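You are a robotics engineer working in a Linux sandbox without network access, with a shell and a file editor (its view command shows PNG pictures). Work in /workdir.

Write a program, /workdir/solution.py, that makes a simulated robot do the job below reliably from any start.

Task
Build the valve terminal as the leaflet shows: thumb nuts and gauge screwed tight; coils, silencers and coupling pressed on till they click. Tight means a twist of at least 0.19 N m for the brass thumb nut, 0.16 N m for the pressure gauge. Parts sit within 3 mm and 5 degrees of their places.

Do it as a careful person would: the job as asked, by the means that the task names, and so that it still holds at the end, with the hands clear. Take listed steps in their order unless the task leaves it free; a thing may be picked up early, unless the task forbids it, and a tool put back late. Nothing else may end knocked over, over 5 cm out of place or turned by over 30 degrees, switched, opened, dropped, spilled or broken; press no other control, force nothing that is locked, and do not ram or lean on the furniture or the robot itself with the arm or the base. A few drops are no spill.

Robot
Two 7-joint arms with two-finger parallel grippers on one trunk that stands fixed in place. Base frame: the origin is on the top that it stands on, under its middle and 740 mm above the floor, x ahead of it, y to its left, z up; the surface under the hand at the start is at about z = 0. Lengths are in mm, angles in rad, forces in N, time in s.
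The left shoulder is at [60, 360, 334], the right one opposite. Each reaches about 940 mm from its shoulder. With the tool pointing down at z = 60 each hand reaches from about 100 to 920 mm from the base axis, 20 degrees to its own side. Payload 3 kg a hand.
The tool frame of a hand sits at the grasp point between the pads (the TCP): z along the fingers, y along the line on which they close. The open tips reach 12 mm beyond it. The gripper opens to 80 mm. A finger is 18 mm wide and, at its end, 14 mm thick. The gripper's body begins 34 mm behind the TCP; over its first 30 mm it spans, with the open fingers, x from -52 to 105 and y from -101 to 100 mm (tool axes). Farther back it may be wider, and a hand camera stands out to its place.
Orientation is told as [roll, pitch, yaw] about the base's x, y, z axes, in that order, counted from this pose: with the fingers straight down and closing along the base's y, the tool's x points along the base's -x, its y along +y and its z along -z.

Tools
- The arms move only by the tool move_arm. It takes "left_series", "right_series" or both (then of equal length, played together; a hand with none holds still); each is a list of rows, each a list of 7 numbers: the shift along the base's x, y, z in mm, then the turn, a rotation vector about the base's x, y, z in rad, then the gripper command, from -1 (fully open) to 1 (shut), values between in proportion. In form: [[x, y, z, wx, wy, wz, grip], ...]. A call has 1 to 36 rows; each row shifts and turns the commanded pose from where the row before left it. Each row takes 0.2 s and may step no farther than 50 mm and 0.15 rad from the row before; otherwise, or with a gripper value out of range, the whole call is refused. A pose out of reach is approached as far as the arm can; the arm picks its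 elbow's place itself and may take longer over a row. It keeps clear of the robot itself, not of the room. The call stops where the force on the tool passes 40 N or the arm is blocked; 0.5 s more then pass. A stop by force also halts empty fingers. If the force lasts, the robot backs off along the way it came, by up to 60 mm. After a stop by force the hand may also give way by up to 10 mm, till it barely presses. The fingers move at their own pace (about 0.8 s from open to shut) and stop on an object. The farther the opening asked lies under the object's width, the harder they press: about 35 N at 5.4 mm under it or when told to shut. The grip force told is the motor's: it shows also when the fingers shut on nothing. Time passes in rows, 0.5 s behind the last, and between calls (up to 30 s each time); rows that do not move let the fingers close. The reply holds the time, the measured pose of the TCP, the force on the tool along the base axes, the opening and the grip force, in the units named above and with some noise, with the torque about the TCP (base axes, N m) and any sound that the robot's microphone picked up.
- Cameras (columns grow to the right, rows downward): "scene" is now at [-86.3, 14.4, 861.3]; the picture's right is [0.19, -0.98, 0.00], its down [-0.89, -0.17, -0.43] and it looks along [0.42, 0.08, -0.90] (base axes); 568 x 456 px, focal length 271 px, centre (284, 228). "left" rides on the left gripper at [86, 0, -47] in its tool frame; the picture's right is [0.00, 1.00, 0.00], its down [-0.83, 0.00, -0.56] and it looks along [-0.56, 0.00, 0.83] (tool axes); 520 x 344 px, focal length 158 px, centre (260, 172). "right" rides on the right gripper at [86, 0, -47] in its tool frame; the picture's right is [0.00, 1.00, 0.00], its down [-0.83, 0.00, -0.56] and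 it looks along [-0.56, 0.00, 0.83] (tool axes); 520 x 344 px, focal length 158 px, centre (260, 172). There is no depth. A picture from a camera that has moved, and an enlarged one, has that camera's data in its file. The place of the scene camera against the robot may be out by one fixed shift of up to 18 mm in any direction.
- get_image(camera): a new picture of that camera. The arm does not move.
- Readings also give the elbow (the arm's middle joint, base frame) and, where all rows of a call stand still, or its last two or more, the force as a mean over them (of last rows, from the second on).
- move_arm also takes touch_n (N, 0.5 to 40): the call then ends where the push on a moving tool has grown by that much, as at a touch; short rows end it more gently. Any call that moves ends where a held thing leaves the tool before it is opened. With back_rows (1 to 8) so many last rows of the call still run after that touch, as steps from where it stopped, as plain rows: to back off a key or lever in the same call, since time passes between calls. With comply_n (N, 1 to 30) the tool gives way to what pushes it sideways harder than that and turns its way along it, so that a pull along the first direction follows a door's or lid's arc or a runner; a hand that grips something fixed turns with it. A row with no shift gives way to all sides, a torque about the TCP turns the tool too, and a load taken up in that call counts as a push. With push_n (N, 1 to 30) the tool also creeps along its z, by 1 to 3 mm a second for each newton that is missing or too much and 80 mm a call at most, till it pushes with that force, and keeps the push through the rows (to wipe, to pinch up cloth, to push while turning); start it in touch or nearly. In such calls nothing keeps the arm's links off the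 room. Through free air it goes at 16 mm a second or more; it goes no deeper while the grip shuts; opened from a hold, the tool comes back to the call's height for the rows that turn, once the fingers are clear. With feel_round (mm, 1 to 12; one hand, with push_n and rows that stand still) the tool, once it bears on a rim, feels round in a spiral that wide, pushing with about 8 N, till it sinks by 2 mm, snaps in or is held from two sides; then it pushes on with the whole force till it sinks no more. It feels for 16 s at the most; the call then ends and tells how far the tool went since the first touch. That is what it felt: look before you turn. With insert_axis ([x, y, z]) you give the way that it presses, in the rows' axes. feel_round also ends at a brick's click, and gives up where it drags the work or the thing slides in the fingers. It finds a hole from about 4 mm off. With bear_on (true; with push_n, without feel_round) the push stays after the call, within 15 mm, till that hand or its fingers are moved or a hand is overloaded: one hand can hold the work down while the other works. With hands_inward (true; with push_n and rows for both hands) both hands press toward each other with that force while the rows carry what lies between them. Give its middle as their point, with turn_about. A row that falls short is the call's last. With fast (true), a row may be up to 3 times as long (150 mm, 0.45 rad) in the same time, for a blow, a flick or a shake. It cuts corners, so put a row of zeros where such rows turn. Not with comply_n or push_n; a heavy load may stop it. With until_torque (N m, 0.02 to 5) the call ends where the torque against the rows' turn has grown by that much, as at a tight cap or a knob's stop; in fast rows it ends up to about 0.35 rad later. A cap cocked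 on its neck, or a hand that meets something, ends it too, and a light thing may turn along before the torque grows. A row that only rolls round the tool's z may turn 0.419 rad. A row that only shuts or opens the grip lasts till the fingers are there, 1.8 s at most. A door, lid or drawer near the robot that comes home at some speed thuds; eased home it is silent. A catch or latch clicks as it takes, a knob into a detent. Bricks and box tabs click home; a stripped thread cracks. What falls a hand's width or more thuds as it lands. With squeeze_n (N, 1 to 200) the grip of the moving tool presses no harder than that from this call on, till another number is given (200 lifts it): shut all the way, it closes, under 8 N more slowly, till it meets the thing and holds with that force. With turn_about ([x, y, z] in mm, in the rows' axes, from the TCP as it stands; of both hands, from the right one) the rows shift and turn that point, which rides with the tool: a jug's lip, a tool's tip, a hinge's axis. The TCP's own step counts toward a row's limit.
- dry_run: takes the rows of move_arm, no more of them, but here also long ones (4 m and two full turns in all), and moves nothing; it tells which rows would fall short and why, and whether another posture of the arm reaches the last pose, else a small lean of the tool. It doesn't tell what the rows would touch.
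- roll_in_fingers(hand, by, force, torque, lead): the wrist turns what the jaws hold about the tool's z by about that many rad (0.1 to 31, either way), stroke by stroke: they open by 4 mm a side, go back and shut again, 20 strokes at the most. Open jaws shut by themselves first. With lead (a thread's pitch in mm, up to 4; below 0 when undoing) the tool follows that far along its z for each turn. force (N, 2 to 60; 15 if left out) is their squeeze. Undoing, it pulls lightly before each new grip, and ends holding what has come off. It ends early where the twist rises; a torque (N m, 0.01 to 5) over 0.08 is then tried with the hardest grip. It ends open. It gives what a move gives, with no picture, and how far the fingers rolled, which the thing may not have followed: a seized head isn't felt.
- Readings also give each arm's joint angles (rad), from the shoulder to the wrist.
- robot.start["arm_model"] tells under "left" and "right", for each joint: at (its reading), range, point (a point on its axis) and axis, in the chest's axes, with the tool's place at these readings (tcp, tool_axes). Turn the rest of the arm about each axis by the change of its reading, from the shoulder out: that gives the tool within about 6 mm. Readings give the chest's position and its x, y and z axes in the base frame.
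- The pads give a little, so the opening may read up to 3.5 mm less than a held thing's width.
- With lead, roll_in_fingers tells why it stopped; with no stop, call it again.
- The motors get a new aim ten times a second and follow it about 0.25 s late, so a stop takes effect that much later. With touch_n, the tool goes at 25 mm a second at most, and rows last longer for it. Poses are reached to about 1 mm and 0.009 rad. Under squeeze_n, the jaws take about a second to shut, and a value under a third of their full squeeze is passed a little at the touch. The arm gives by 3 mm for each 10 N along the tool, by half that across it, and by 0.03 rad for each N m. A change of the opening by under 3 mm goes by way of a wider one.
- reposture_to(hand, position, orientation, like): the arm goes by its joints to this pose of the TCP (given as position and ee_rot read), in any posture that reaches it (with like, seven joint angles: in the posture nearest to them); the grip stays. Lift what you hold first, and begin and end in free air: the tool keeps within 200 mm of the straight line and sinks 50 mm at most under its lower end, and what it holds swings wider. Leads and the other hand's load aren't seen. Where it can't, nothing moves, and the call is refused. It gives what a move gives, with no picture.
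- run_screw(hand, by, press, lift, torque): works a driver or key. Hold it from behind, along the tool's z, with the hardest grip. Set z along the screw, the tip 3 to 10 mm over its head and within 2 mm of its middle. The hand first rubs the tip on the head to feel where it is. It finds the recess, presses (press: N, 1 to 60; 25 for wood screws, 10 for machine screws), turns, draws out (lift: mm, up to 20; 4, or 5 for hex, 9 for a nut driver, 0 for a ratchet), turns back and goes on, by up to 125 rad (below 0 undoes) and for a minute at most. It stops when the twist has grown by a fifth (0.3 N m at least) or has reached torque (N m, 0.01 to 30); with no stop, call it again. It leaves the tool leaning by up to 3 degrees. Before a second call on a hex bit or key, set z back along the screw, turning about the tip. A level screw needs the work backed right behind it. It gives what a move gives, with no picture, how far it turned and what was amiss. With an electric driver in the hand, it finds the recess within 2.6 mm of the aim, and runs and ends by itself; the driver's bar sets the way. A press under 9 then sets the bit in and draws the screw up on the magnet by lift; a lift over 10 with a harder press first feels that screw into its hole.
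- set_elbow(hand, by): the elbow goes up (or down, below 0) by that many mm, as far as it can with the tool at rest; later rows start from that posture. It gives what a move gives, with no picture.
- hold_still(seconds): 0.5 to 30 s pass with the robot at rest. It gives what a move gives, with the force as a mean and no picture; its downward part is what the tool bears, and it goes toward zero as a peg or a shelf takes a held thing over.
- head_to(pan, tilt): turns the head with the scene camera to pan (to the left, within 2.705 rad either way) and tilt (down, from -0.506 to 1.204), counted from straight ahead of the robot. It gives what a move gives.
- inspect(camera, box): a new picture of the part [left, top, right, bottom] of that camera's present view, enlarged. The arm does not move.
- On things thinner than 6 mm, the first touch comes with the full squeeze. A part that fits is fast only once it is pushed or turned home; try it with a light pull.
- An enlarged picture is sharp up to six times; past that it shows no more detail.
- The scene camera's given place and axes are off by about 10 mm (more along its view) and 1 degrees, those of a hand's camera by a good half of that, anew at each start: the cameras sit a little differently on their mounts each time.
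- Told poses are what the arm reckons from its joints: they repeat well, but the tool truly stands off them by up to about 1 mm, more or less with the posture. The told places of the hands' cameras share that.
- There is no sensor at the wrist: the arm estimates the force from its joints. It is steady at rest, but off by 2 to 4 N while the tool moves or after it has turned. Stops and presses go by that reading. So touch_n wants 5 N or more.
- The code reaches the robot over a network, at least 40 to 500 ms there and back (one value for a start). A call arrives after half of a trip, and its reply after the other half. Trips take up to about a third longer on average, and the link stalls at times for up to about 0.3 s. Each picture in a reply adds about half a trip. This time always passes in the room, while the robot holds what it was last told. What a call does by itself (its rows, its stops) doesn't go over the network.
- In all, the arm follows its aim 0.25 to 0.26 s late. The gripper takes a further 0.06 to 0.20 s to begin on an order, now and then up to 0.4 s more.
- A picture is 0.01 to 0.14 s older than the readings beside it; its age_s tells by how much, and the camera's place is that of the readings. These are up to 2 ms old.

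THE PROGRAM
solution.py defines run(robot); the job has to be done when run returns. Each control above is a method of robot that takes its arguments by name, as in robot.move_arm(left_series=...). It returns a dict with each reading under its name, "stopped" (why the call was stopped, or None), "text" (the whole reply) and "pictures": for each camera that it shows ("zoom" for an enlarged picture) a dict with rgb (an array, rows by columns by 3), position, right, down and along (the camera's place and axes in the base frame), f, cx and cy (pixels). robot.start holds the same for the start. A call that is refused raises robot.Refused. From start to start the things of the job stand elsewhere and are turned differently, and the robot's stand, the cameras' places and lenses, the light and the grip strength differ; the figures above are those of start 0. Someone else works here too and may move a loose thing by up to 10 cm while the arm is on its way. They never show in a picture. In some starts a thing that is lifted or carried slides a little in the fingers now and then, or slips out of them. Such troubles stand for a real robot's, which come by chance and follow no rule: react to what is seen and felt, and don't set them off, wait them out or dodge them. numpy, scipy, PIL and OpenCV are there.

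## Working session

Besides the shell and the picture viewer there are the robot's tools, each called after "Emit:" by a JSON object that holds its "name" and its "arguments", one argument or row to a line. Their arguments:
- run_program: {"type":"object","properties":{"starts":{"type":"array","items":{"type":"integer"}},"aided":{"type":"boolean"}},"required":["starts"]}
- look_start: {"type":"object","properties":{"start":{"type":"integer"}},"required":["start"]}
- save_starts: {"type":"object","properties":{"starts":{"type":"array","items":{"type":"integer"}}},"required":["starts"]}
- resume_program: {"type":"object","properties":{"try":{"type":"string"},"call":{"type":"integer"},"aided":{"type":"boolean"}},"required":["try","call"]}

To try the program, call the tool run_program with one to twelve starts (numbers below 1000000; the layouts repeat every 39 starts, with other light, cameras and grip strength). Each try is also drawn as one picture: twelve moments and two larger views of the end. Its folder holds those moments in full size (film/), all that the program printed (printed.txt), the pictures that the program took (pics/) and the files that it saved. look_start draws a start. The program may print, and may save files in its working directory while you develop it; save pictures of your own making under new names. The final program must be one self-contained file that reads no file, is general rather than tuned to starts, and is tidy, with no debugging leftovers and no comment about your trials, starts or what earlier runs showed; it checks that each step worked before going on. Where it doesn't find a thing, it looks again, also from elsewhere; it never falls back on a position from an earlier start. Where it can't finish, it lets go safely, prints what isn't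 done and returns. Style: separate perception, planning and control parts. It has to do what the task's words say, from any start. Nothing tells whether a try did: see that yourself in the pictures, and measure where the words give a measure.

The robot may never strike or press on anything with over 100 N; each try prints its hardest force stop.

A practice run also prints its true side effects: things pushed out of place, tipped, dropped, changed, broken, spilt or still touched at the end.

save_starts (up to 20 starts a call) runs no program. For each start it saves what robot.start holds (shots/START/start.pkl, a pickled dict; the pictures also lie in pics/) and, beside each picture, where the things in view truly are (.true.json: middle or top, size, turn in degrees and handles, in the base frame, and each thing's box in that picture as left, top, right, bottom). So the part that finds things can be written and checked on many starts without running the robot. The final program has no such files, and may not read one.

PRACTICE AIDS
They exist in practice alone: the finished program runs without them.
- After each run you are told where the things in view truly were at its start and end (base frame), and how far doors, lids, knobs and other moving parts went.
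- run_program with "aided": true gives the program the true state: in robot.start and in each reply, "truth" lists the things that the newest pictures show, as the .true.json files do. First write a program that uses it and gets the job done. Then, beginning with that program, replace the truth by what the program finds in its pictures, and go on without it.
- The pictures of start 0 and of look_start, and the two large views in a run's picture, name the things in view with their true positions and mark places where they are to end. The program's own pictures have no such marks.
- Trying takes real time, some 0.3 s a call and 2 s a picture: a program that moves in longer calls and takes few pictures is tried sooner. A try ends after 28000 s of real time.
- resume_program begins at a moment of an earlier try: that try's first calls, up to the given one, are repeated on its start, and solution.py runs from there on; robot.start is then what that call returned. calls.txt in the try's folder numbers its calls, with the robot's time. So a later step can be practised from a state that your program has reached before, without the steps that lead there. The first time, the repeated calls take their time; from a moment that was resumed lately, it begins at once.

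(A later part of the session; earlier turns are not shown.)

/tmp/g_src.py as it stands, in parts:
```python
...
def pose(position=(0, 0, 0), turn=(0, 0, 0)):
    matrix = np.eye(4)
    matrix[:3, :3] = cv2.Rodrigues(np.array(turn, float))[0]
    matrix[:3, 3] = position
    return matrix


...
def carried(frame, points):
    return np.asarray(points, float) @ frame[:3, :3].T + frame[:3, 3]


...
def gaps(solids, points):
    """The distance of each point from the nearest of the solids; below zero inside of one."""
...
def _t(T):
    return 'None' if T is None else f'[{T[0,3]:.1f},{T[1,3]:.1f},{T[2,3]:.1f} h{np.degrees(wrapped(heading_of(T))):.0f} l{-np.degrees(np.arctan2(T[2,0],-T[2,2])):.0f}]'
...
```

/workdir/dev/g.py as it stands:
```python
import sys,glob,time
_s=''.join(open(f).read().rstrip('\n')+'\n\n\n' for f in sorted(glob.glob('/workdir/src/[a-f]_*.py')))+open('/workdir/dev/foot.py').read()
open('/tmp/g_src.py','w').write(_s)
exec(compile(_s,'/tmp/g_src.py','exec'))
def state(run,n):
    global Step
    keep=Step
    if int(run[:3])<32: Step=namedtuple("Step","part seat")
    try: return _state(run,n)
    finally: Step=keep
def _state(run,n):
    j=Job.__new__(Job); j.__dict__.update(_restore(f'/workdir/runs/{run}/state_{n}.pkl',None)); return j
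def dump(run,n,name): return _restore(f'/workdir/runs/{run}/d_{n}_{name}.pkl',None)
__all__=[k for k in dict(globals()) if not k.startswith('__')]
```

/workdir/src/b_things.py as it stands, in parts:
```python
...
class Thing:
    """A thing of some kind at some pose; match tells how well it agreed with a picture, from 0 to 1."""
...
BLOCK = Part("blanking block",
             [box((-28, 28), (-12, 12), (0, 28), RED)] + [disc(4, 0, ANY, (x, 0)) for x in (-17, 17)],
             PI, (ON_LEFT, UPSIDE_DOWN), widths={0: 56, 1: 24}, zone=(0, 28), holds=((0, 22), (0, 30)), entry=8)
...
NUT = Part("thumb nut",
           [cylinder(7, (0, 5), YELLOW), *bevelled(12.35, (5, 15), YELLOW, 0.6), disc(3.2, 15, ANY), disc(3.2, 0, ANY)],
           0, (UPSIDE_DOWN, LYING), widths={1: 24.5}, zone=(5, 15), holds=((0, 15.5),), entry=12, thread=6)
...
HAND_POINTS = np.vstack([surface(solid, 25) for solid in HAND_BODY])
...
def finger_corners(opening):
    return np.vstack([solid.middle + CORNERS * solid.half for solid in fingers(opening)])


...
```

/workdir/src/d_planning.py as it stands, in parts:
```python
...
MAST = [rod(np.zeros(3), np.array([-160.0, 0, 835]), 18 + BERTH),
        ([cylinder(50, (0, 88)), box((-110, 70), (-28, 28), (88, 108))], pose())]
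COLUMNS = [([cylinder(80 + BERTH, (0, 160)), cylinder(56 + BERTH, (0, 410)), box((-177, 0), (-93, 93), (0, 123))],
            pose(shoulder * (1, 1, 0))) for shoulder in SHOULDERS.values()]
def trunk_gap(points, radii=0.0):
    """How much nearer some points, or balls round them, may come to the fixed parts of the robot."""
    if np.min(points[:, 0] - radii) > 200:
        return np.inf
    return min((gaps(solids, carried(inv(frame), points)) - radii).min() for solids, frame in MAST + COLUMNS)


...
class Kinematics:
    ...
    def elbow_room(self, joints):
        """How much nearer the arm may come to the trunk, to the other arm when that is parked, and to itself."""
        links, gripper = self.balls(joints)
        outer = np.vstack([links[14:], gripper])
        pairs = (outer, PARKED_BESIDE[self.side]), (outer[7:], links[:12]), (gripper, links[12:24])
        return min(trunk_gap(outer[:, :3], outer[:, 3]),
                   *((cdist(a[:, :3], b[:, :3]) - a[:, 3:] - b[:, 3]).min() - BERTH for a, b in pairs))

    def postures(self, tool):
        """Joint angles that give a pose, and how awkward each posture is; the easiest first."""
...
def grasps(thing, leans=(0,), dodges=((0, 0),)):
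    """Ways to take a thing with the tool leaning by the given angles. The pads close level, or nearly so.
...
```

```bash
cd /workdir/dev; cat > t65.py <<'E'
from g import *
J=state('028_start82',366); P=J.planner; P.reach={}
for t in (Thing(NUT,pose((42,-242,0))),Thing(BLOCK,pose((143,314,0),(0,0,np.radians(67.6)))@BLOCK.rests[1])):
  rows=[]
  for g in grasps(t,(0,)+P.LEANS,((0,0),)+P.DODGES):
    tips=carried(g.tool,finger_corners(g.width+5)); body=carried(g.tool,HAND_POINTS)
    each=[round(float(gaps([s],carried(inv(f),np.vstack([body,tips]))).min())) for ss,f in MAST+COLUMNS for s in ss]
    rows.append((trunk_gap(np.vstack([body,tips])),trunk_gap(tips),each,g))
  rows.sort(key=lambda r:-r[0])
  for a,b,e,g in rows[:6]:
    print(f'{a:.0f} {b:.0f}',e,_t(g.tool),{s:(len(k.postures(g.tool)[0]),round(max([k.elbow_room(q) for q in k.postures(g.tool)[0]],default=-99))) for s,k in P.arms.items()})
E
export OMP_NUM_THREADS=1; python t65.py; cat x7.py | head -50
```

```text
0 1 [42, 30, 7, 0, 24, 11, 255, 279, 265] [44.2,-234.0,20.6 h75 l-56] {'right': (69, 0), 'left': (34, 0)}
-0 9 [39, 52, 85, 0, 24, 2, 334, 352, 350] [40.3,-235.5,16.1 h-75 l30] {'right': (21, -27), 'left': (215, 0)}
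-1 8 [51, 53, 85, -1, 23, 9, 327, 346, 345] [42.0,-235.3,16.1 h-90 l30] {'right': (24, -1), 'left': (179, -1)}
-2 -2 [40, 26, 0, -2, 22, 11, 251, 275, 261] [43.3,-237.0,25.2 h75 l-60] {'right': (70, -2), 'left': (9, -2)}
-3 -2 [42, 31, 7, -3, 21, 8, 258, 282, 268] [43.3,-237.2,20.6 h75 l-56] {'right': (69, -3), 'left': (34, -3)}
-3 1 [40, 25, -3, 1, 25, 14, 248, 272, 258] [44.1,-234.1,25.2 h75 l-60] {'right': (70, -1), 'left': (10, -1)}
0 0 [214, 199, 192, 454, 478, 468, 0, 24, 73] [163.5,305.5,25.2 h-22 l-60] {'right': (47, -1), 'left': (89, -1)}
-2 -2 [213, 199, 192, 454, 478, 469, -2, 22, 70] [160.8,306.7,25.2 h-22 l-60] {'right': (48, -4), 'left': (89, -4)}
-5 0 [213, 199, 193, 454, 478, 469, -5, 19, 73] [163.6,305.5,20.6 h-22 l-56] {'right': (49, -5), 'left': (87, -5)}
-5 -5 [212, 198, 192, 455, 479, 469, -5, 19, 67] [158.0,307.8,25.2 h-22 l-60] {'right': (49, -7), 'left': (89, -7)}
-8 -3 [212, 198, 192, 455, 479, 469, -8, 16, 70] [160.6,306.8,20.6 h-22 l-56] {'right': (49, -8), 'left': (87, -8)}
-11 0 [209, 196, 191, 458, 482, 471, -11, 13, 72] [162.1,306.1,16.1 h158 l30] {'right': (61, -11), 'left': (26, -11)}
LB={0:[(0,0,-190,56),(0,0,-150,56),(0,-15,-110,56),(0,-40,-65,56),(0,-72,0,58),(0,-20,0,56)],
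1:[(0,72,0,58),(0,20,0,56),(0,40,65,56),(0,15,110,56),(0,0,150,56),(0,0,195,56)],
2:[(0,0,235,56),(40,25,275,56),(82.5,55,316,57)],
3:[(0,-55,0,57),(0,0,0,55),(-42,-25,42,56),(-82.5,0,85,56),(-82.5,0,125,56)],
4:[(0,0,-215,56),(0,45,-175,42),(0,80,-125,28),(0,88,-85,28),(0,90,-45,34),(0,84,0,47),(0,45,0,45)],
5:[(0,-8,0,50),(-45,0,0,48),(-88,0,-40,46),(-88,0,0,46),(-88,0,45,45),(-88,0,85,45)]}
def frames(K,q):
    turns=list(itertools.accumulate((about(2-k%2,a) for k,a in enumerate(q)),np.matmul))
    T,p,_=K.chain(q); out=[]
    for k in range(6):
        F=np.eye(4); F[:3,:3]=K.mirror@turns[k]; F[:3,3]=p[k]; out.append(F)
    return out+[T]
def balls(K,q,ks):
    F=frames(K,q)
    return np.vstack([np.c_[carried(F[k],np.array(LB[k])[:,:3]),np.array(LB[k])[:,3],[k]*len(LB[k]),range(len(LB[k]))] for k in ks])
from scipy.spatial.distance import cdist
LB[6]=[(0,0,-128,46),(-62,0,-122,26),(83,0,-58,22),(88,0,-76,20),(50,0,-76,20),(-34,0,-62,20),(-34,0,-85,20)]+[(0,y,z,26) for y in (-78,-39,0,39,78) for z in (-57,-80)]+[(0,y,z,r) for y in (-28,28) for z,r in ((2,12),(-20,15))]
TR={'foot':[cylinder(50,(0,58))],'hinge':[box((-45,45),(-40,40),(58,88))],'plate':[box((-110,70),(-27,27),(88,108))]}
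for s,y in (('R',-360),('L',360)): TR['base'+s]=[cylinder(72,(0,60),at=(60,y)),cylinder(60,(0,140),at=(60,y)),box((-94,60),(y-66,y+66),(0,90)),box((-94,85),(y-92,y+92),(0,12))]
ROD=np.c_[np.linspace((0,0,100),(-160,0,835),50),[15]*50]
KK={s:Kinematics(s) for s in SIDES}; PB={s:balls(KK[o],PARKED,range(7)) for s,o in itertools.permutations(SIDES)}
def gapsof(s,q):
    B=balls(KK[s],q,range(7)); O=B[B[:,4]>=3]; R={}
    for n,S in TR.items(): d=gaps(S,O[:,:3])-O[:,3]; k=d.argmin(); R[n]=(d[k],int(O[k,4]),int(O[k,5]),0)
    for n,S,O in (('rod',ROD,O),('other',PB[s],O),('self',B[B[:,4]<2],B[B[:,4]>=4][2:])):
        d=cdist(O[:,:3],S[:,:3])-O[:,3,None]-S[:,3]; k,j=np.unravel_index(d.argmin(),d.shape); R[n]=(d[k,j],int(O[k,4]),int(O[k,5]),int(j))
    return sorted([(round(float(v[0]),1),n,*v[1:]) for n,v in R.items()])
PROBES={(470.8, 253.6, 290.8, 624.8, -303.4, 280.1): [('right', [-0.9245, 0.3439, 0.3077, 2.7922, 2.4515, -0.3739, -2.917], [0.0, 80.0, 0.0]), ('right', [-0.3691, 0.7818, 1.7389, 2.7179, -1.0803, 1.2275, -3.2287], [-46.2, -45.7, -46.5]), ('right', [0.572, 0.1583, 0.4492, 2.8672, -0.4841, 0.1481, 1.0168], [-56.0, 56.9, 0.1]), ('left', [-2.586, -1.5244, -1.6161, 1.1923, -1.2133, 1.513, -1.4663], [-69.1, -69.7, -69.1]), ('left', [0.7431, 0.2592, 0.3222, 2.7861, 2.4829, -0.4369, -3.146], [-120.5, -1.3, -0.1]), ('right', [1.0516, 0.9928, 0.3081, 1.3128, -0.334, 0.8862, -2.8529], [-80.0, 0.4, -0.0]), ('left', [1.3364, 0.4825, -0.0011, 2.3216, -0.9341, 0.0743, -2.009], [-70.1, -71.0, -0.1]), ('left', [-0.8706, 0.3858, 1.9741, 2.8076, -0.1686, 0.9655, -2.5512], [-70.7, -0.0, -70.7]), ('right', [0.0709, 0.8907, 1.3016, 2.4298, -2.3793, 0.4352, -1.6325], [-46.0, -46.2, -47.0]), ('left', [0.8267, 0.6853, 0.5398, 2.254, -0.4578, -0.0794, -0.3809], [-100.1, -0.2, -0.3]), ('left',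 [-0.7387, 0.3256, 1.8848, 2.8202, -0.659, 0.5201, -0.3696], [-56.6, -0.0, -56.6]), ('right', [1.9286, -0.8793, -2.0966, 2.7464, -1.1224, 1.5863, 0.4799], [-59.9, -0.4, -0.3]), ('right', [-0.3462, -0.6743, 1.6918, 2.7758, -2.5562, 0.1074, 0.5932], [-69.3, 69.3, -69.3]), ('left', [1.8694, 0.6465, -0.6324, 2.0936, -0.1707, 0.0144, -2.2843], [-100.1, -0.3, -0.2]), ('left', [0.7119, 0.8066, 0.7459, 2.1133, -1.9468, 0.3335, 1.4576], [0.0, 99.7, 0.2]), ('left', [-0.6186, 0.9269, 0.7266, 2.7327, -2.6359, -0.3752, -2.7596], [-80.1, 0.2, -0.9]), ('left', [2.0563, 0.757, -0.8515, 2.3806, 0.372, 1.3295, -0.5196], [-100.1, -0.6, -0.1]), ('right', [1.5688, 0.1643, -0.3093, 2.7143, -2.2356, 0.78, -0.2146], [-57.0, 58.2, -57.2]), ('left', [0.4078, 0.3924, 1.0121, 2.2579, -0.1069, 1.4588, 0.3709], [0.6, -0.5, -59.5]), ('right', [-0.9802, 1.1273, 1.0233, 2.7715, -0.8485, 1.2772, 1.0299], [-41.9, -43.2, -0.5]), ('left', [1.9147, 0.8846, -0.7184, 2.0136, -0.0683, -0.2619, -2.3107], [-80.2, -0.3, -0.3]), ('right', [0.0398, -1.5866, -1.6836, 2.682, -0.9226, 2.2552, 0.9525], [-0.4, 59.9, -0.2]), ('left', [1.6798, -0.0776, -0.2951, 2.7465, -0.5555, 0.2157, 0.8488], [-56.0, -0.9, -56.2]), ('right', [0.3714, 0.8621, 0.912, 2.2258, -2.0842, 0.1717, -2.0735], [-85.2, -85.1, -0.6]), ('left', [0.6814, 0.2784, 0.692, 2.3992, -1.9194, 0.2431, -1.1925], [-60.1, -0.6, 0.1]), ('right', [1.7402, 0.3744, -0.4681, 2.4765, -2.699, 0.4336, 0.0168], [-60.2, 0.6, -0.0]), ('right', [1.6944, -1.226, -2.2349, 2.736, 2.6127, -0.1145, -1.6099], [-80.2, -0.6, -0.9]), ('left', [0.1126, 0.9531, 1.3705, 2.2902, -1.1801, 1.0438, -3.2674], [0.4, -80.3, 0.4]), ('left', [1.6677, 0.8433, -0.5319, 1.5941, 0.5277, 0.8514, 0.2106], [-80.0, -0.4, 0.0]), ('right', [0.0427, -1.4237, -2.0835, 2.775, -1.0185, 1.5194, 1.2267], [-43.4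, 41.8, -0.4]), ('left', [1.2098, 0.5828, 0.0655, 1.6865, 0.0766, 1.1554, 0.3251], [-56.3, -56.9, 0.0]), ('right', [-0.2777, 1.3852, 1.7611, 2.6749, -1.2265, 1.7746, -2.8291], [-57.6, -57.4, -58.1])], (514.8, 433.3, 313.6, 558.9, -57.8, 339.5): [('left', [1.1262, 0.6243, 0.2323, 2.0829, -0.3042, 0.4659, -1.1382], [-56.2, -56.8, -0.0]), ('right', [-0.4237, 0.2676, 0.9546, 2.742, -2.699, -0.1176, -1.5534], [-41.8, -41.9, -0.2]), ('right', [1.5172, 0.4731, -0.0135, 2.2384, 2.4236, 0.6446, 0.3389], [-56.0, 56.9, -0.0]), ('right', [-2.5381, -0.7516, -2.2781, 2.293, 0.6852, -0.1115, 1.4983], [0.3, 79.8, -0.9]), ('right', [0.6552, 0.9575, 1.5048, 2.7507, -0.4693, 1.5342, 0.8832], [84.8, 0.6, -85.4]), ('right', [0.968, 1.3512, 0.4968, 0.9471, -2.2218, 0.2638, -1.346], [-80.0, 0.5, -0.3]), ('left', [2.2449, 0.5534, -0.9435, 2.2913, -0.079, 0.8472, -0.9498], [-70.1, -71.0, 0.2]), ('right', [1.1026, 0.2713, -0.2298, 2.8589, -1.9037, -0.0627, 0.4011], [-70.8, 71.2, -0.6]), ('left', [0.1416, -1.2246, -2.1963, 2.7342, 2.5633, -0.1374, -1.5322], [-0.5, -80.2, -0.8]), ('left', [-2.4355, 0.4882, 0.7648, 2.7415, 2.5102, -0.4011, 0.9639], [-0.1, -59.8, -0.2]), ('left', [-0.225, -0.9366, 2.0485, 2.1427, -0.3206, 0.6402, -1.166], [-0.4, -0.5, -79.5]), ('right', [-0.4599, 1.3889, 1.6513, 2.72, -1.5141, 1.7223, -3.4539], [-57.4, -57.5, -58.2]), ('left', [0.0291, 0.2977, 1.0079, 2.6992, 0.096, 0.7944, 0.5062], [-60.4, -0.9, 0.1]), ('right', [-0.4026, 0.7249, 1.0258, 2.7459, -2.1651, 0.4884, -1.7162], [-120.3, 0.4, -0.2]), ('left', [-0.8251, -0.5012, 2.1696, 2.5531, -2.7164, 0.3381, 0.3619], [-100.0, -0.4, -0.1]), ('right', [0.1035, -0.4708, 1.2212, 2.7373, -2.4993, -0.2111, -3.0472], [-56.7, 0.8, -56.5]), ('left', [0.7039, 1.6055, 1.6814, 2.6151, -1.38, 2.1455, -2.9057], [120.2, -0.7, 0.0]), ('left',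 [-1.5959, 0.7178, 0.7423, 2.7403, -2.5407, -0.3567, -2.7408], [-80.4, 1.1, -0.6]), ('left', [1.2635, 0.3697, 0.2133, 2.3392, 2.3427, 0.6063, 0.3023], [-70.8, -0.4, -70.6]), ('right', [-1.5579, 0.5965, 0.6998, 2.7919, -2.496, -0.4489, -2.8348], [-60.0, -0.0, -0.0]), ('right', [0.0195, 0.2528, 0.9054, 2.7929, 2.1983, 0.7266, 0.04], [-100.4, 0.8, 0.2]), ('right', [-0.4881, -0.4667, 1.8498, 2.7639, -2.1734, 0.2983, 0.096], [-46.2, 46.2, -46.2]), ('right', [-0.8501, 1.2105, 0.8507, 2.74, -2.4942, 0.1842, -2.7076], [-100.0, 0.0, -0.0]), ('left', [0.1611, 0.4913, 0.9359, 2.7741, -0.6088, 1.2512, 0.3392], [-120.1, -0.6, -0.3]), ('left', [-0.4799, 0.3999, 1.8988, 2.6196, -0.3932, 1.7304, 0.1466], [-69.3, -69.3, -69.3]), ('right', [1.8828, 0.0961, -0.5293, 2.5878, -0.554, 0.2857, 1.2461], [-84.8, 0.6, -84.8]), ('right', [0.2592, 0.1621, 1.2904, 2.7865, 2.6649, -0.3472, -0.5291], [0.1, 56.5, -55.9]), ('left', [0.4742, -0.0137, 0.8285, 2.7851, -0.3454, 0.8249, -3.4202], [-70.0, -0.3, -70.7]), ('right', [-0.9967, 0.8058, 0.8482, 2.7627, -2.5553, -0.4517, -2.7169], [-56.2, -57.5, -0.7]), ('left', [-2.2545, -1.0369, -2.575, 1.2737, -0.3219, 1.7545, 0.3074], [-42.2, -43.0, 0.1]), ('right', [1.7965, 0.334, -0.4245, 2.2328, 0.2365, 0.616, -1.3955], [-56.1, 56.8, 0.1]), ('right', [-0.7088, -0.5422, 2.0942, 2.72, -2.6744, 0.4018, 0.5079], [-69.6, 70.7, 0.1])], (472.6, 468.1, 337.1, 517.7, -27.3, 289.5): [('left', [0.0846, -0.9904, 1.9968, 2.1815, -0.1636, 0.6866, -1.2277], [84.6, -0.4, -85.0]), ('right', [-0.7603, 0.5221, 1.9865, 2.8495, -0.5064, 1.1343, -2.7467], [-84.9, 0.0, -84.9]), ('left', [1.9846, 0.7317, -0.7434, 2.2154, -0.4391, -0.1234, -1.8969], [-46.9, 46.0, -47.2]), ('left', [2.2988, -0.0518, -0.8031, 2.7828, 2.4582, -0.1279, -2.3224], [-0.1, -42.1, -42.3]), ('left', [-0.5364,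 0.7038, 1.7511, 2.7522, -1.0117, 0.8477, -1.7549], [-46.0, 45.7, -46.5]), ('left', [2.0574, 0.6945, -0.7924, 2.2356, -0.5524, -0.0554, -1.7215], [-46.9, 46.1, -47.3]), ('right', [1.8735, 0.6109, -0.6091, 2.3172, -0.4635, -0.3152, -2.3083], [-56.9, 0.4, -56.9]), ('right', [0.9792, 0.624, 0.4092, 2.1528, -0.5448, 0.465, -0.6012], [-56.2, 56.9, -0.0]), ('left', [-2.4016, 1.1609, -1.1681, 2.7893, -2.6524, -0.2758, 1.4805], [68.8, 69.4, -70.2]), ('right', [0.9936, 0.5599, 0.4383, 2.2116, -0.5219, 0.4691, 0.6338], [-56.2, 56.9, 0.0]), ('left', [1.3516, 0.3167, 0.2137, 2.7543, 2.3998, -0.0998, -2.4368], [-71.4, 70.9, -0.1]), ('right', [0.8699, 0.6444, 0.7249, 2.1653, 2.3515, 0.3905, 0.0127], [-0.3, -99.7, 0.3]), ('left', [-0.7551, -0.6139, 2.1462, 2.8287, 0.0552, -0.3586, -2.1058], [-69.9, -71.0, -0.1]), ('right', [-0.0615, 0.4377, -0.2993, 2.718, -2.6759, -0.3386, -0.3836], [-60.0, -0.8, -0.3]), ('right', [-0.7679, 0.398, -0.7179, 2.7449, -2.6837, -0.4279, -0.6999], [0.0, 59.8, -0.2]), ('left', [-0.3125, 0.8635, 0.6234, 2.7365, -2.3071, -0.2286, -3.0473], [-56.6, 56.6, -0.0]), ('right', [-2.4227, 1.263, -0.9959, 2.5337, -2.7154, -0.4124, 1.7209], [56.2, -57.0, -0.6]), ('left', [0.5544, 0.7358, 0.9083, 2.2625, -1.4084, 1.6113, -0.2619], [-71.1, 70.3, -0.1]), ('right', [2.6309, -1.1382, -1.8398, 2.6428, -1.2615, 1.1511, -1.9293], [-70.4, -70.7, -0.2]), ('left', [2.4269, -0.0451, -1.1073, 2.6728, -0.19, 0.7843, -0.1665], [-0.1, -0.0, -80.0]), ('right', [0.8812, 0.7461, 0.4342, 1.8531, -0.4913, 0.6503, -1.1238], [-56.2, 56.9, 0.0]), ('left', [0.6364, -1.5986, -1.6619, 2.7276, -1.3442, 2.0754, 0.5929], [0.5, -120.0, -0.2]), ('left', [-2.1047, -1.4081, -2.702, 0.7434, 0.6267, 1.1478, 1.2207], [-42.3, 41.7, 0.1]), ('left', [0.2576, 0.622, 1.1364, 2.2914, -0.8667, 0.7671, -1.5574], [-70.3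, -71.1, 0.4]), ('right', [2.3915, -0.1876, -0.997, 2.6569, -0.596, 0.3374, 0.6357], [-71.6, 0.4, -70.9]), ('right', [0.8959, 0.088, 0.3154, 2.786, -0.828, 0.4483, -0.6508], [-80.2, 0.7, 0.0]), ('right', [1.1855, 0.3259, 0.2179, 2.7318, 2.467, -0.1124, -0.6865], [-57.2, -56.6, -0.1]), ('right', [1.5839, 0.2992, -0.2745, 2.4845, -2.664, 0.6323, -0.1126], [-58.1, -57.3, -58.1]), ('left', [0.1194, 0.8162, 1.25, 2.4213, -2.4655, 0.4315, -1.4533], [-46.0, 46.2, -46.9]), ('right', [-1.0828, 0.3932, -0.6022, 2.731, -2.6701, -0.4282, -0.5625], [-0.4, 59.8, -0.2]), ('left', [0.2951, 0.7425, 1.007, 2.2145, -0.0958, 0.3058, 1.9055], [-42.0, -42.6, 0.0]), ('right', [2.2471, 0.2429, -0.9449, 2.7758, 2.5707, 0.0202, -1.8934], [-42.1, -42.2, -0.1])], (639.7, 230.3, 348.1, 491.2, -234.5, 351.5): [('right', [0.5426, 0.4691, 0.6847, 2.5544, -0.9032, 1.1581, 0.025], [-80.1, 0.6, -0.2]), ('left', [-0.7423, 0.4519, 1.7689, 2.823, -0.2772, 1.0315, 0.5862], [-84.9, -0.0, -84.9]), ('left', [0.1267, 0.6373, 0.9765, 2.6515, -1.1897, 1.3093, 0.147], [-80.2, -0.6, -0.2]), ('right', [-0.9232, -0.2885, 2.2328, 2.7467, -0.0835, 0.0165, -2.1907], [-120.1, 0.5, -0.3]), ('left', [1.0623, 0.5794, 0.2821, 1.9045, -0.2419, 0.6906, -3.244], [-42.1, -42.7, 0.0]), ('right', [-2.4028, 1.0828, -1.1744, 2.6573, -2.3799, -0.2996, 1.1231], [56.1, -56.8, -0.3]), ('left', [-2.2429, 0.4955, 0.3205, 2.6111, 2.6889, -0.3963, 0.3834], [71.3, -70.2, -0.2]), ('right', [0.9192, 0.1204, 0.3898, 2.5991, -2.6888, 0.6097, -0.2706], [-42.5, 0.7, -42.6]), ('right', [1.0195, 0.8521, 0.2982, 1.6505, -0.3536, 0.6928, -1.3594], [-56.3, 56.9, 0.0]), ('left', [-0.089, 0.3863, 1.3475, 2.6056, -0.2494, 1.4969, 0.3103], [-46.2, -46.2, -46.2]), ('left', [1.5892, 0.5596, -0.3211, 2.2638, -0.3531, -0.1588, 0.601], [-45.8, -46.5, -46.0]), ('right',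 [1.9522, 0.3414, -0.6601, 2.6486, -2.3406, 0.6995, -0.0135], [-100.2, 0.8, -0.1]), ('left', [0.1797, 0.5172, 1.2601, 2.3895, -0.7721, 0.7407, -3.2132], [0.0, -80.0, 0.0]), ('right', [1.412, 1.0506, -0.936, 2.6026, -2.7124, -0.2964, 1.6908], [-70.3, 71.6, -0.3]), ('right', [-0.5287, 0.3865, 1.5557, 2.7369, 2.6821, -0.2787, -0.6482], [-42.4, -42.4, 0.0]), ('right', [0.7639, 0.0647, 0.569, 2.82, -0.4097, 1.258, -0.0872], [-57.1, 58.2, -57.4]), ('left', [-1.2232, -0.7684, 2.4468, 1.861, -0.0664, 0.6031, 1.551], [-80.1, -0.4, 0.0]), ('right', [1.3563, 0.5802, 0.0043, 2.1202, -0.0055, 0.4413, 1.8461], [0.2, 80.3, -0.1]), ('right', [2.3034, 0.6123, -1.1171, 2.2056, 0.5946, 1.3881, -0.2562], [-68.9, 69.7, -68.7]), ('right', [0.6565, 0.7012, 0.7278, 2.1334, -0.8328, 0.6188, -0.3498], [0.2, 80.5, 0.2]), ('left', [-1.4114, -0.7216, 2.5628, 1.7387, 0.8904, 0.9086, 1.2061], [-56.2, -56.8, 0.1]), ('right', [2.5034, 0.4997, -1.1948, 2.3765, 1.1971, 0.7451, 1.3042], [-0.0, 70.7, -70.7]), ('left', [1.1123, 0.6269, 0.2442, 1.9758, -0.2663, 0.5694, 1.4998], [-56.2, -56.9, 0.0]), ('right', [0.8682, 0.2653, 0.1296, 2.7769, -0.3241, 0.1069, 1.337], [-120.1, 0.6, -0.0]), ('left', [-0.387, -0.666, 1.7023, 2.6931, -0.5474, 0.2556, -1.1778], [-85.0, -0.7, -84.6]), ('right', [-1.4366, 1.0564, 0.7598, 2.7406, -2.5377, -0.2175, -2.8116], [-80.0, 0.0, -0.0]), ('left', [2.3427, 0.0677, -1.1907, 2.8226, -1.0838, 0.1653, -1.3015], [-56.6, 0.0, -56.6]), ('left', [2.0394, -0.5973, -2.0968, 2.7867, 2.2597, -0.3657, -1.3963], [-84.3, 85.7, -0.2]), ('right', [-0.107, -0.7322, 1.5374, 2.6951, -2.2586, 0.1546, 0.191], [-71.1, 0.9, -70.3]), ('left', [2.4458, 0.4909, -1.1741, 2.2567, -2.0779, 0.2191, -0.345], [-57.7, -57.7, -57.7]), ('right', [-0.3074, 1.4292, 1.7282, 2.7178, -1.2324, 1.7724, -2.6639], [-57.5,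 -57.4, -58.2]), ('left', [-0.1167, -0.4957, 1.4443, 2.6548, -2.3561, -0.2237, -3.1308], [0.0, -0.0, -80.0])], (512.6, 192.3, 284.5, 615.4, -313.1, 328.5): [('right', [1.3036, 0.7163, -0.0209, 1.839, -0.4578, 0.6832, -1.0561], [-56.2, 56.9, -0.0]), ('right', [1.7331, 0.3642, -0.1782, 2.7408, -2.74, -0.3604, -0.1393], [0.0, 60.1, -0.2]), ('left', [0.7863, -0.0459, 0.6799, 2.6981, -0.6789, 0.884, -0.585], [-56.2, -0.3, -56.7]), ('right', [0.651, 0.7332, 0.7297, 2.0697, -0.822, 0.6549, -0.5264], [0.2, 60.5, 0.3]), ('right', [-0.4489, 0.1713, 1.7278, 2.753, -0.9525, 0.5832, -0.8745], [-56.6, 0.0, -56.6]), ('right', [1.5874, 0.2944, -0.3895, 2.7718, -2.5881, -0.4375, -3.2921], [57.7, -56.0, -0.1]), ('right', [-1.231, 0.4992, 0.6706, 2.6998, 2.6971, -0.3249, -2.1114], [-56.1, 56.9, -0.2]), ('left', [0.3429, 0.7216, 1.0308, 2.1463, -0.9046, 0.8058, -3.4168], [0.3, -120.5, 0.6]), ('left', [-2.5818, 0.3512, -1.4985, 2.7828, -2.3367, -0.1783, 0.0575], [100.0, 0.0, 0.0]), ('right', [-2.2005, -0.4333, -2.7194, 1.924, -0.3748, 1.1097, -3.4974], [-57.5, 58.0, -57.5]), ('left', [0.6926, 0.2987, 0.7115, 2.796, 2.1072, -0.2253, -0.2423], [-69.9, -71.2, 0.0]), ('left', [-1.2118, 0.8807, 0.6265, 2.7209, -2.3262, -0.4228, -3.0415], [-80.0, -0.0, -0.0]), ('left', [-0.8919, -0.5135, 2.2507, 2.7845, 0.6479, 0.2382, 1.5106], [-120.2, -0.7, -0.0]), ('right', [0.2176, 0.5023, 0.6763, 2.6273, 2.7164, -0.417, -2.2397], [-56.7, -56.2, -0.1]), ('right', [-0.2485, 0.7009, 1.0822, 2.7082, 2.6364, -0.2948, 1.7043], [1.0, -80.2, -0.2]), ('left', [1.7636, -0.1107, -0.3353, 2.745, -0.487, 0.6965, -0.7119], [-46.3, 45.7, -46.4]), ('left', [0.1241, -0.3594, 1.3733, 2.7617, -2.3589, 0.4345, -0.0541], [-46.2, -46.2, -46.2]), ('left', [1.6443, 0.6184, -0.2804, 2.0455, 0.3285, 0.5201, 1.3315], [0.3, -80.3, 0.0]),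 ('right', [0.3474, 0.3669, 0.9323, 2.6061, -0.3758, -0.084, -0.3427], [-80.2, 0.2, -0.4]), ('right', [-0.9345, -0.5676, 2.1986, 2.5953, -0.2964, -0.0945, 1.3245], [-100.1, 0.5, -0.1]), ('left', [-0.3403, 0.1804, 1.2264, 2.829, 2.5377, -0.302, -1.2414], [-28.3, 28.3, 0.0]), ('left', [0.3989, -1.2077, -2.2283, 2.7646, 2.6338, 0.0151, -1.5494], [-56.6, -56.6, -0.0]), ('left', [-0.3528, -1.2411, 2.285, 2.7452, -2.6762, 0.0146, 1.6545], [-57.7, 56.2, -0.7]), ('right', [-0.4144, 0.3312, 1.697, 2.8347, -0.4286, 1.0316, 0.2849], [-100.1, 0.7, -0.0]), ('left', [0.6819, 0.3109, 0.2101, 2.7557, 2.6346, -0.4025, -3.0831], [-80.4, -1.3, -0.1]), ('right', [1.1199, 0.6825, 0.1888, 1.9695, -0.2445, 0.5111, -0.5016], [-56.2, 56.8, -0.0]), ('right', [-0.4375, -0.9441, 2.2171, 1.7298, 0.0266, 1.1849, -1.0827], [45.8, 46.5, -45.8]), ('right', [-2.408, -0.5732, -2.4294, 2.2194, 1.3932, 0.5887, 0.6046], [-0.0, 57.1, -55.4]), ('left', [-2.2936, -1.2128, -2.4227, 1.1775, -0.8045, 1.0278, -1.5957], [-60.0, -0.4, 0.0]), ('right', [0.0349, 0.4474, 1.3696, 2.5039, -2.6791, 0.5531, -0.773], [-57.9, -57.4, -58.1]), ('right', [2.2396, 0.3705, -0.8091, 2.7147, 2.6733, -0.4236, -0.6899], [-57.4, -55.8, -0.2]), ('left', [-2.3373, -0.9537, -2.6006, 1.618, 0.2978, 0.572, 1.4672], [-60.1, -0.4, -0.0])], (620.7, -52.8, 307.4, 349.1, -396.9, 371.7): [('right', [2.6947, -0.8467, -1.6788, 2.7103, -1.3039, 0.8825, -0.1784], [-56.6, -56.3, 0.2]), ('right', [0.9326, 1.0469, 0.4363, 1.3395, -0.1055, 0.7891, 1.6845], [-80.0, 0.5, -0.0]), ('left', [0.5563, 0.767, 0.7615, 2.3051, -0.061, 0.1326, -1.3358], [-56.9, 56.1, -0.0]), ('left', [-0.4834, 0.4066, -0.2871, 2.7289, -2.647, -0.3592, -0.3075], [-80.3, 1.2, -0.2]), ('right', [0.3144, 0.3535, 1.1059, 2.3935, -0.5346, 0.6561, -1.3955], [-70.5, 71.1, 0.8]), ('right',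 [0.1466, 0.8769, 1.2244, 2.3851, -2.4608, 0.35, -1.6047], [-46.0, -46.2, -47.1]), ('right', [2.6464, -1.1908, -1.9235, 2.7097, -1.2261, 1.9557, 0.5257], [-56.3, -56.6, -0.3]), ('left', [-0.5402, -0.3729, 1.8849, 2.5659, -0.5749, 0.4569, -1.1529], [-85.0, -0.8, -84.2]), ('right', [0.0935, 0.4234, 1.1738, 2.8401, -0.7081, 1.3392, 0.2515], [-41.8, 43.1, -0.0]), ('right', [1.3187, 0.5981, 0.007, 1.9555, -0.0072, 0.5882, -1.637], [-56.2, 56.8, 0.0]), ('left', [1.4365, 0.3749, -0.0423, 2.1518, 0.1088, 1.2123, 0.0835], [0.2, -80.3, 0.1]), ('left', [1.7736, 0.3664, -0.3996, 2.4432, 0.3817, 0.3839, -2.2853], [-56.8, 56.2, 0.0]), ('right', [0.7784, 0.1436, 0.5469, 2.5336, -2.4031, 0.4018, -0.5407], [-80.3, 0.7, 0.1]), ('right', [1.3057, 0.3772, 0.1328, 2.2947, -1.5691, 0.4397, -0.9358], [0.1, -56.3, -56.8]), ('left', [0.3179, 0.6486, 1.0918, 2.3756, -1.884, 0.1748, -2.0544], [0.1, 59.7, 0.5]), ('right', [0.6557, 0.7692, 0.7438, 2.1472, 2.5686, 0.4118, -0.2667], [-57.3, -56.2, 0.1]), ('right', [-0.6249, 1.3625, 1.3547, 2.698, -1.3631, 1.2627, -1.527], [-56.3, -56.6, -0.3]), ('left', [-0.1588, -0.482, 1.4124, 2.651, -2.3934, -0.4272, -3.1174], [-42.5, -0.7, -42.5]), ('right', [1.0916, 0.4345, 0.232, 2.4045, -0.3063, 0.3271, 0.1806], [-60.1, 0.4, 0.0]), ('right', [2.6338, -0.9665, -1.85, 2.8005, 2.6043, -0.2907, -1.299], [1.1, -60.4, -0.4]), ('left', [-1.1324, 0.5748, 0.817, 2.7028, 2.4241, -0.3722, -1.8357], [-59.9, 0.4, -0.3]), ('right', [1.9082, 0.4599, -0.5214, 2.1703, 0.4011, 0.6042, 1.4759], [0.4, 80.3, 0.3]), ('right', [-2.5284, 0.9661, -0.7437, 2.672, 2.4678, -0.136, -3.5107], [84.9, -84.9, -0.0]), ('right', [0.6385, 0.7709, 0.7117, 2.3076, -0.0661, 0.0243, -1.1749], [-70.2, 70.9, -0.1]), ('left', [0.8477, 0.7317, 0.5114, 1.7783, -0.156, 1.2925, 0.4165], [-56.3, -56.9, 0.0]),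 ('left', [0.9721, -1.3395, 1.9295, 2.6215, -2.37, -0.4105, 1.1862], [84.4, 85.4, -0.4]), ('left', [0.9506, 0.3036, 0.1785, 2.6439, -1.1533, 0.6072, -3.4785], [-80.2, -0.7, -0.1]), ('right', [-1.1236, -0.3529, 2.4203, 2.7322, -0.0362, -0.058, -2.2355], [-120.1, 0.5, -0.2]), ('left', [1.4557, 0.544, -0.0902, 2.1418, -2.2386, 0.6321, -0.3874], [-56.9, 56.2, -0.1]), ('left', [-0.9343, -0.597, 2.2107, 2.5076, -2.4169, 0.2899, 0.2715], [-100.1, -0.4, -0.1]), ('right', [1.1369, 0.3191, 0.286, 2.7129, 2.6595, -0.4485, -3.0635], [-57.5, -55.9, -0.1]), ('right', [1.0898, 0.2987, 0.0973, 2.6785, -0.3367, 0.9657, -0.0397], [-55.8, 56.9, -0.1])]}

def experiment(robot):
    global PILLARS
    J=Job(robot); room=Room([Thing(UNSEEN,pose())]); out=[]
    L=PROBES[min(PROBES,key=lambda k:norm(np.array(k)-(robot.start['left_position']+robot.start['right_position'])))]
    for arm in J.arms.values():
        arm.rise(308); arm.move(drawn_in(arm.links, arm.aim, 420)); arm.park(room); arm.grip(40)
    room=Room([Thing(UNSEEN,pose((230,0,0)))]); PILLARS=()
    Kinematics.clears_robot=lambda s,q: gapsof(s.side,q)[0][0]>36
    for s,arm in J.arms.items():
        todo=[p for p in L if p[0]==s]
        while todo:
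            p=min(todo,key=lambda p:norm(arm.joints-p[1])); todo.remove(p); q=np.array(p[1])
            try:
                way=joint_route(arm.links,arm.joints,q,room,40,None)
                if not way: out.append(('noway',p)); continue
                if not all(map(arm.hop,[arm.joints,*way],way)): out.append(('refused',p,arm.joints)); continue
                q0,T0=arm.joints,arm.tool; goal=moved(T0,p[2]); tools=between(T0,goal,12)
                dry=robot.dry_run(**{s+'_series':arm.rows(tools)})['text']
                r=arm.play(tools); out.append(('rows',p,arm.joints,arm.tool,goal,dry,r['text'],r['stopped']))
                arm.aim=arm.tool; arm.play(between(arm.tool,T0,20)); arm.aim=arm.tool
                q1=arm.links.solve(arm.joints,goal)
```

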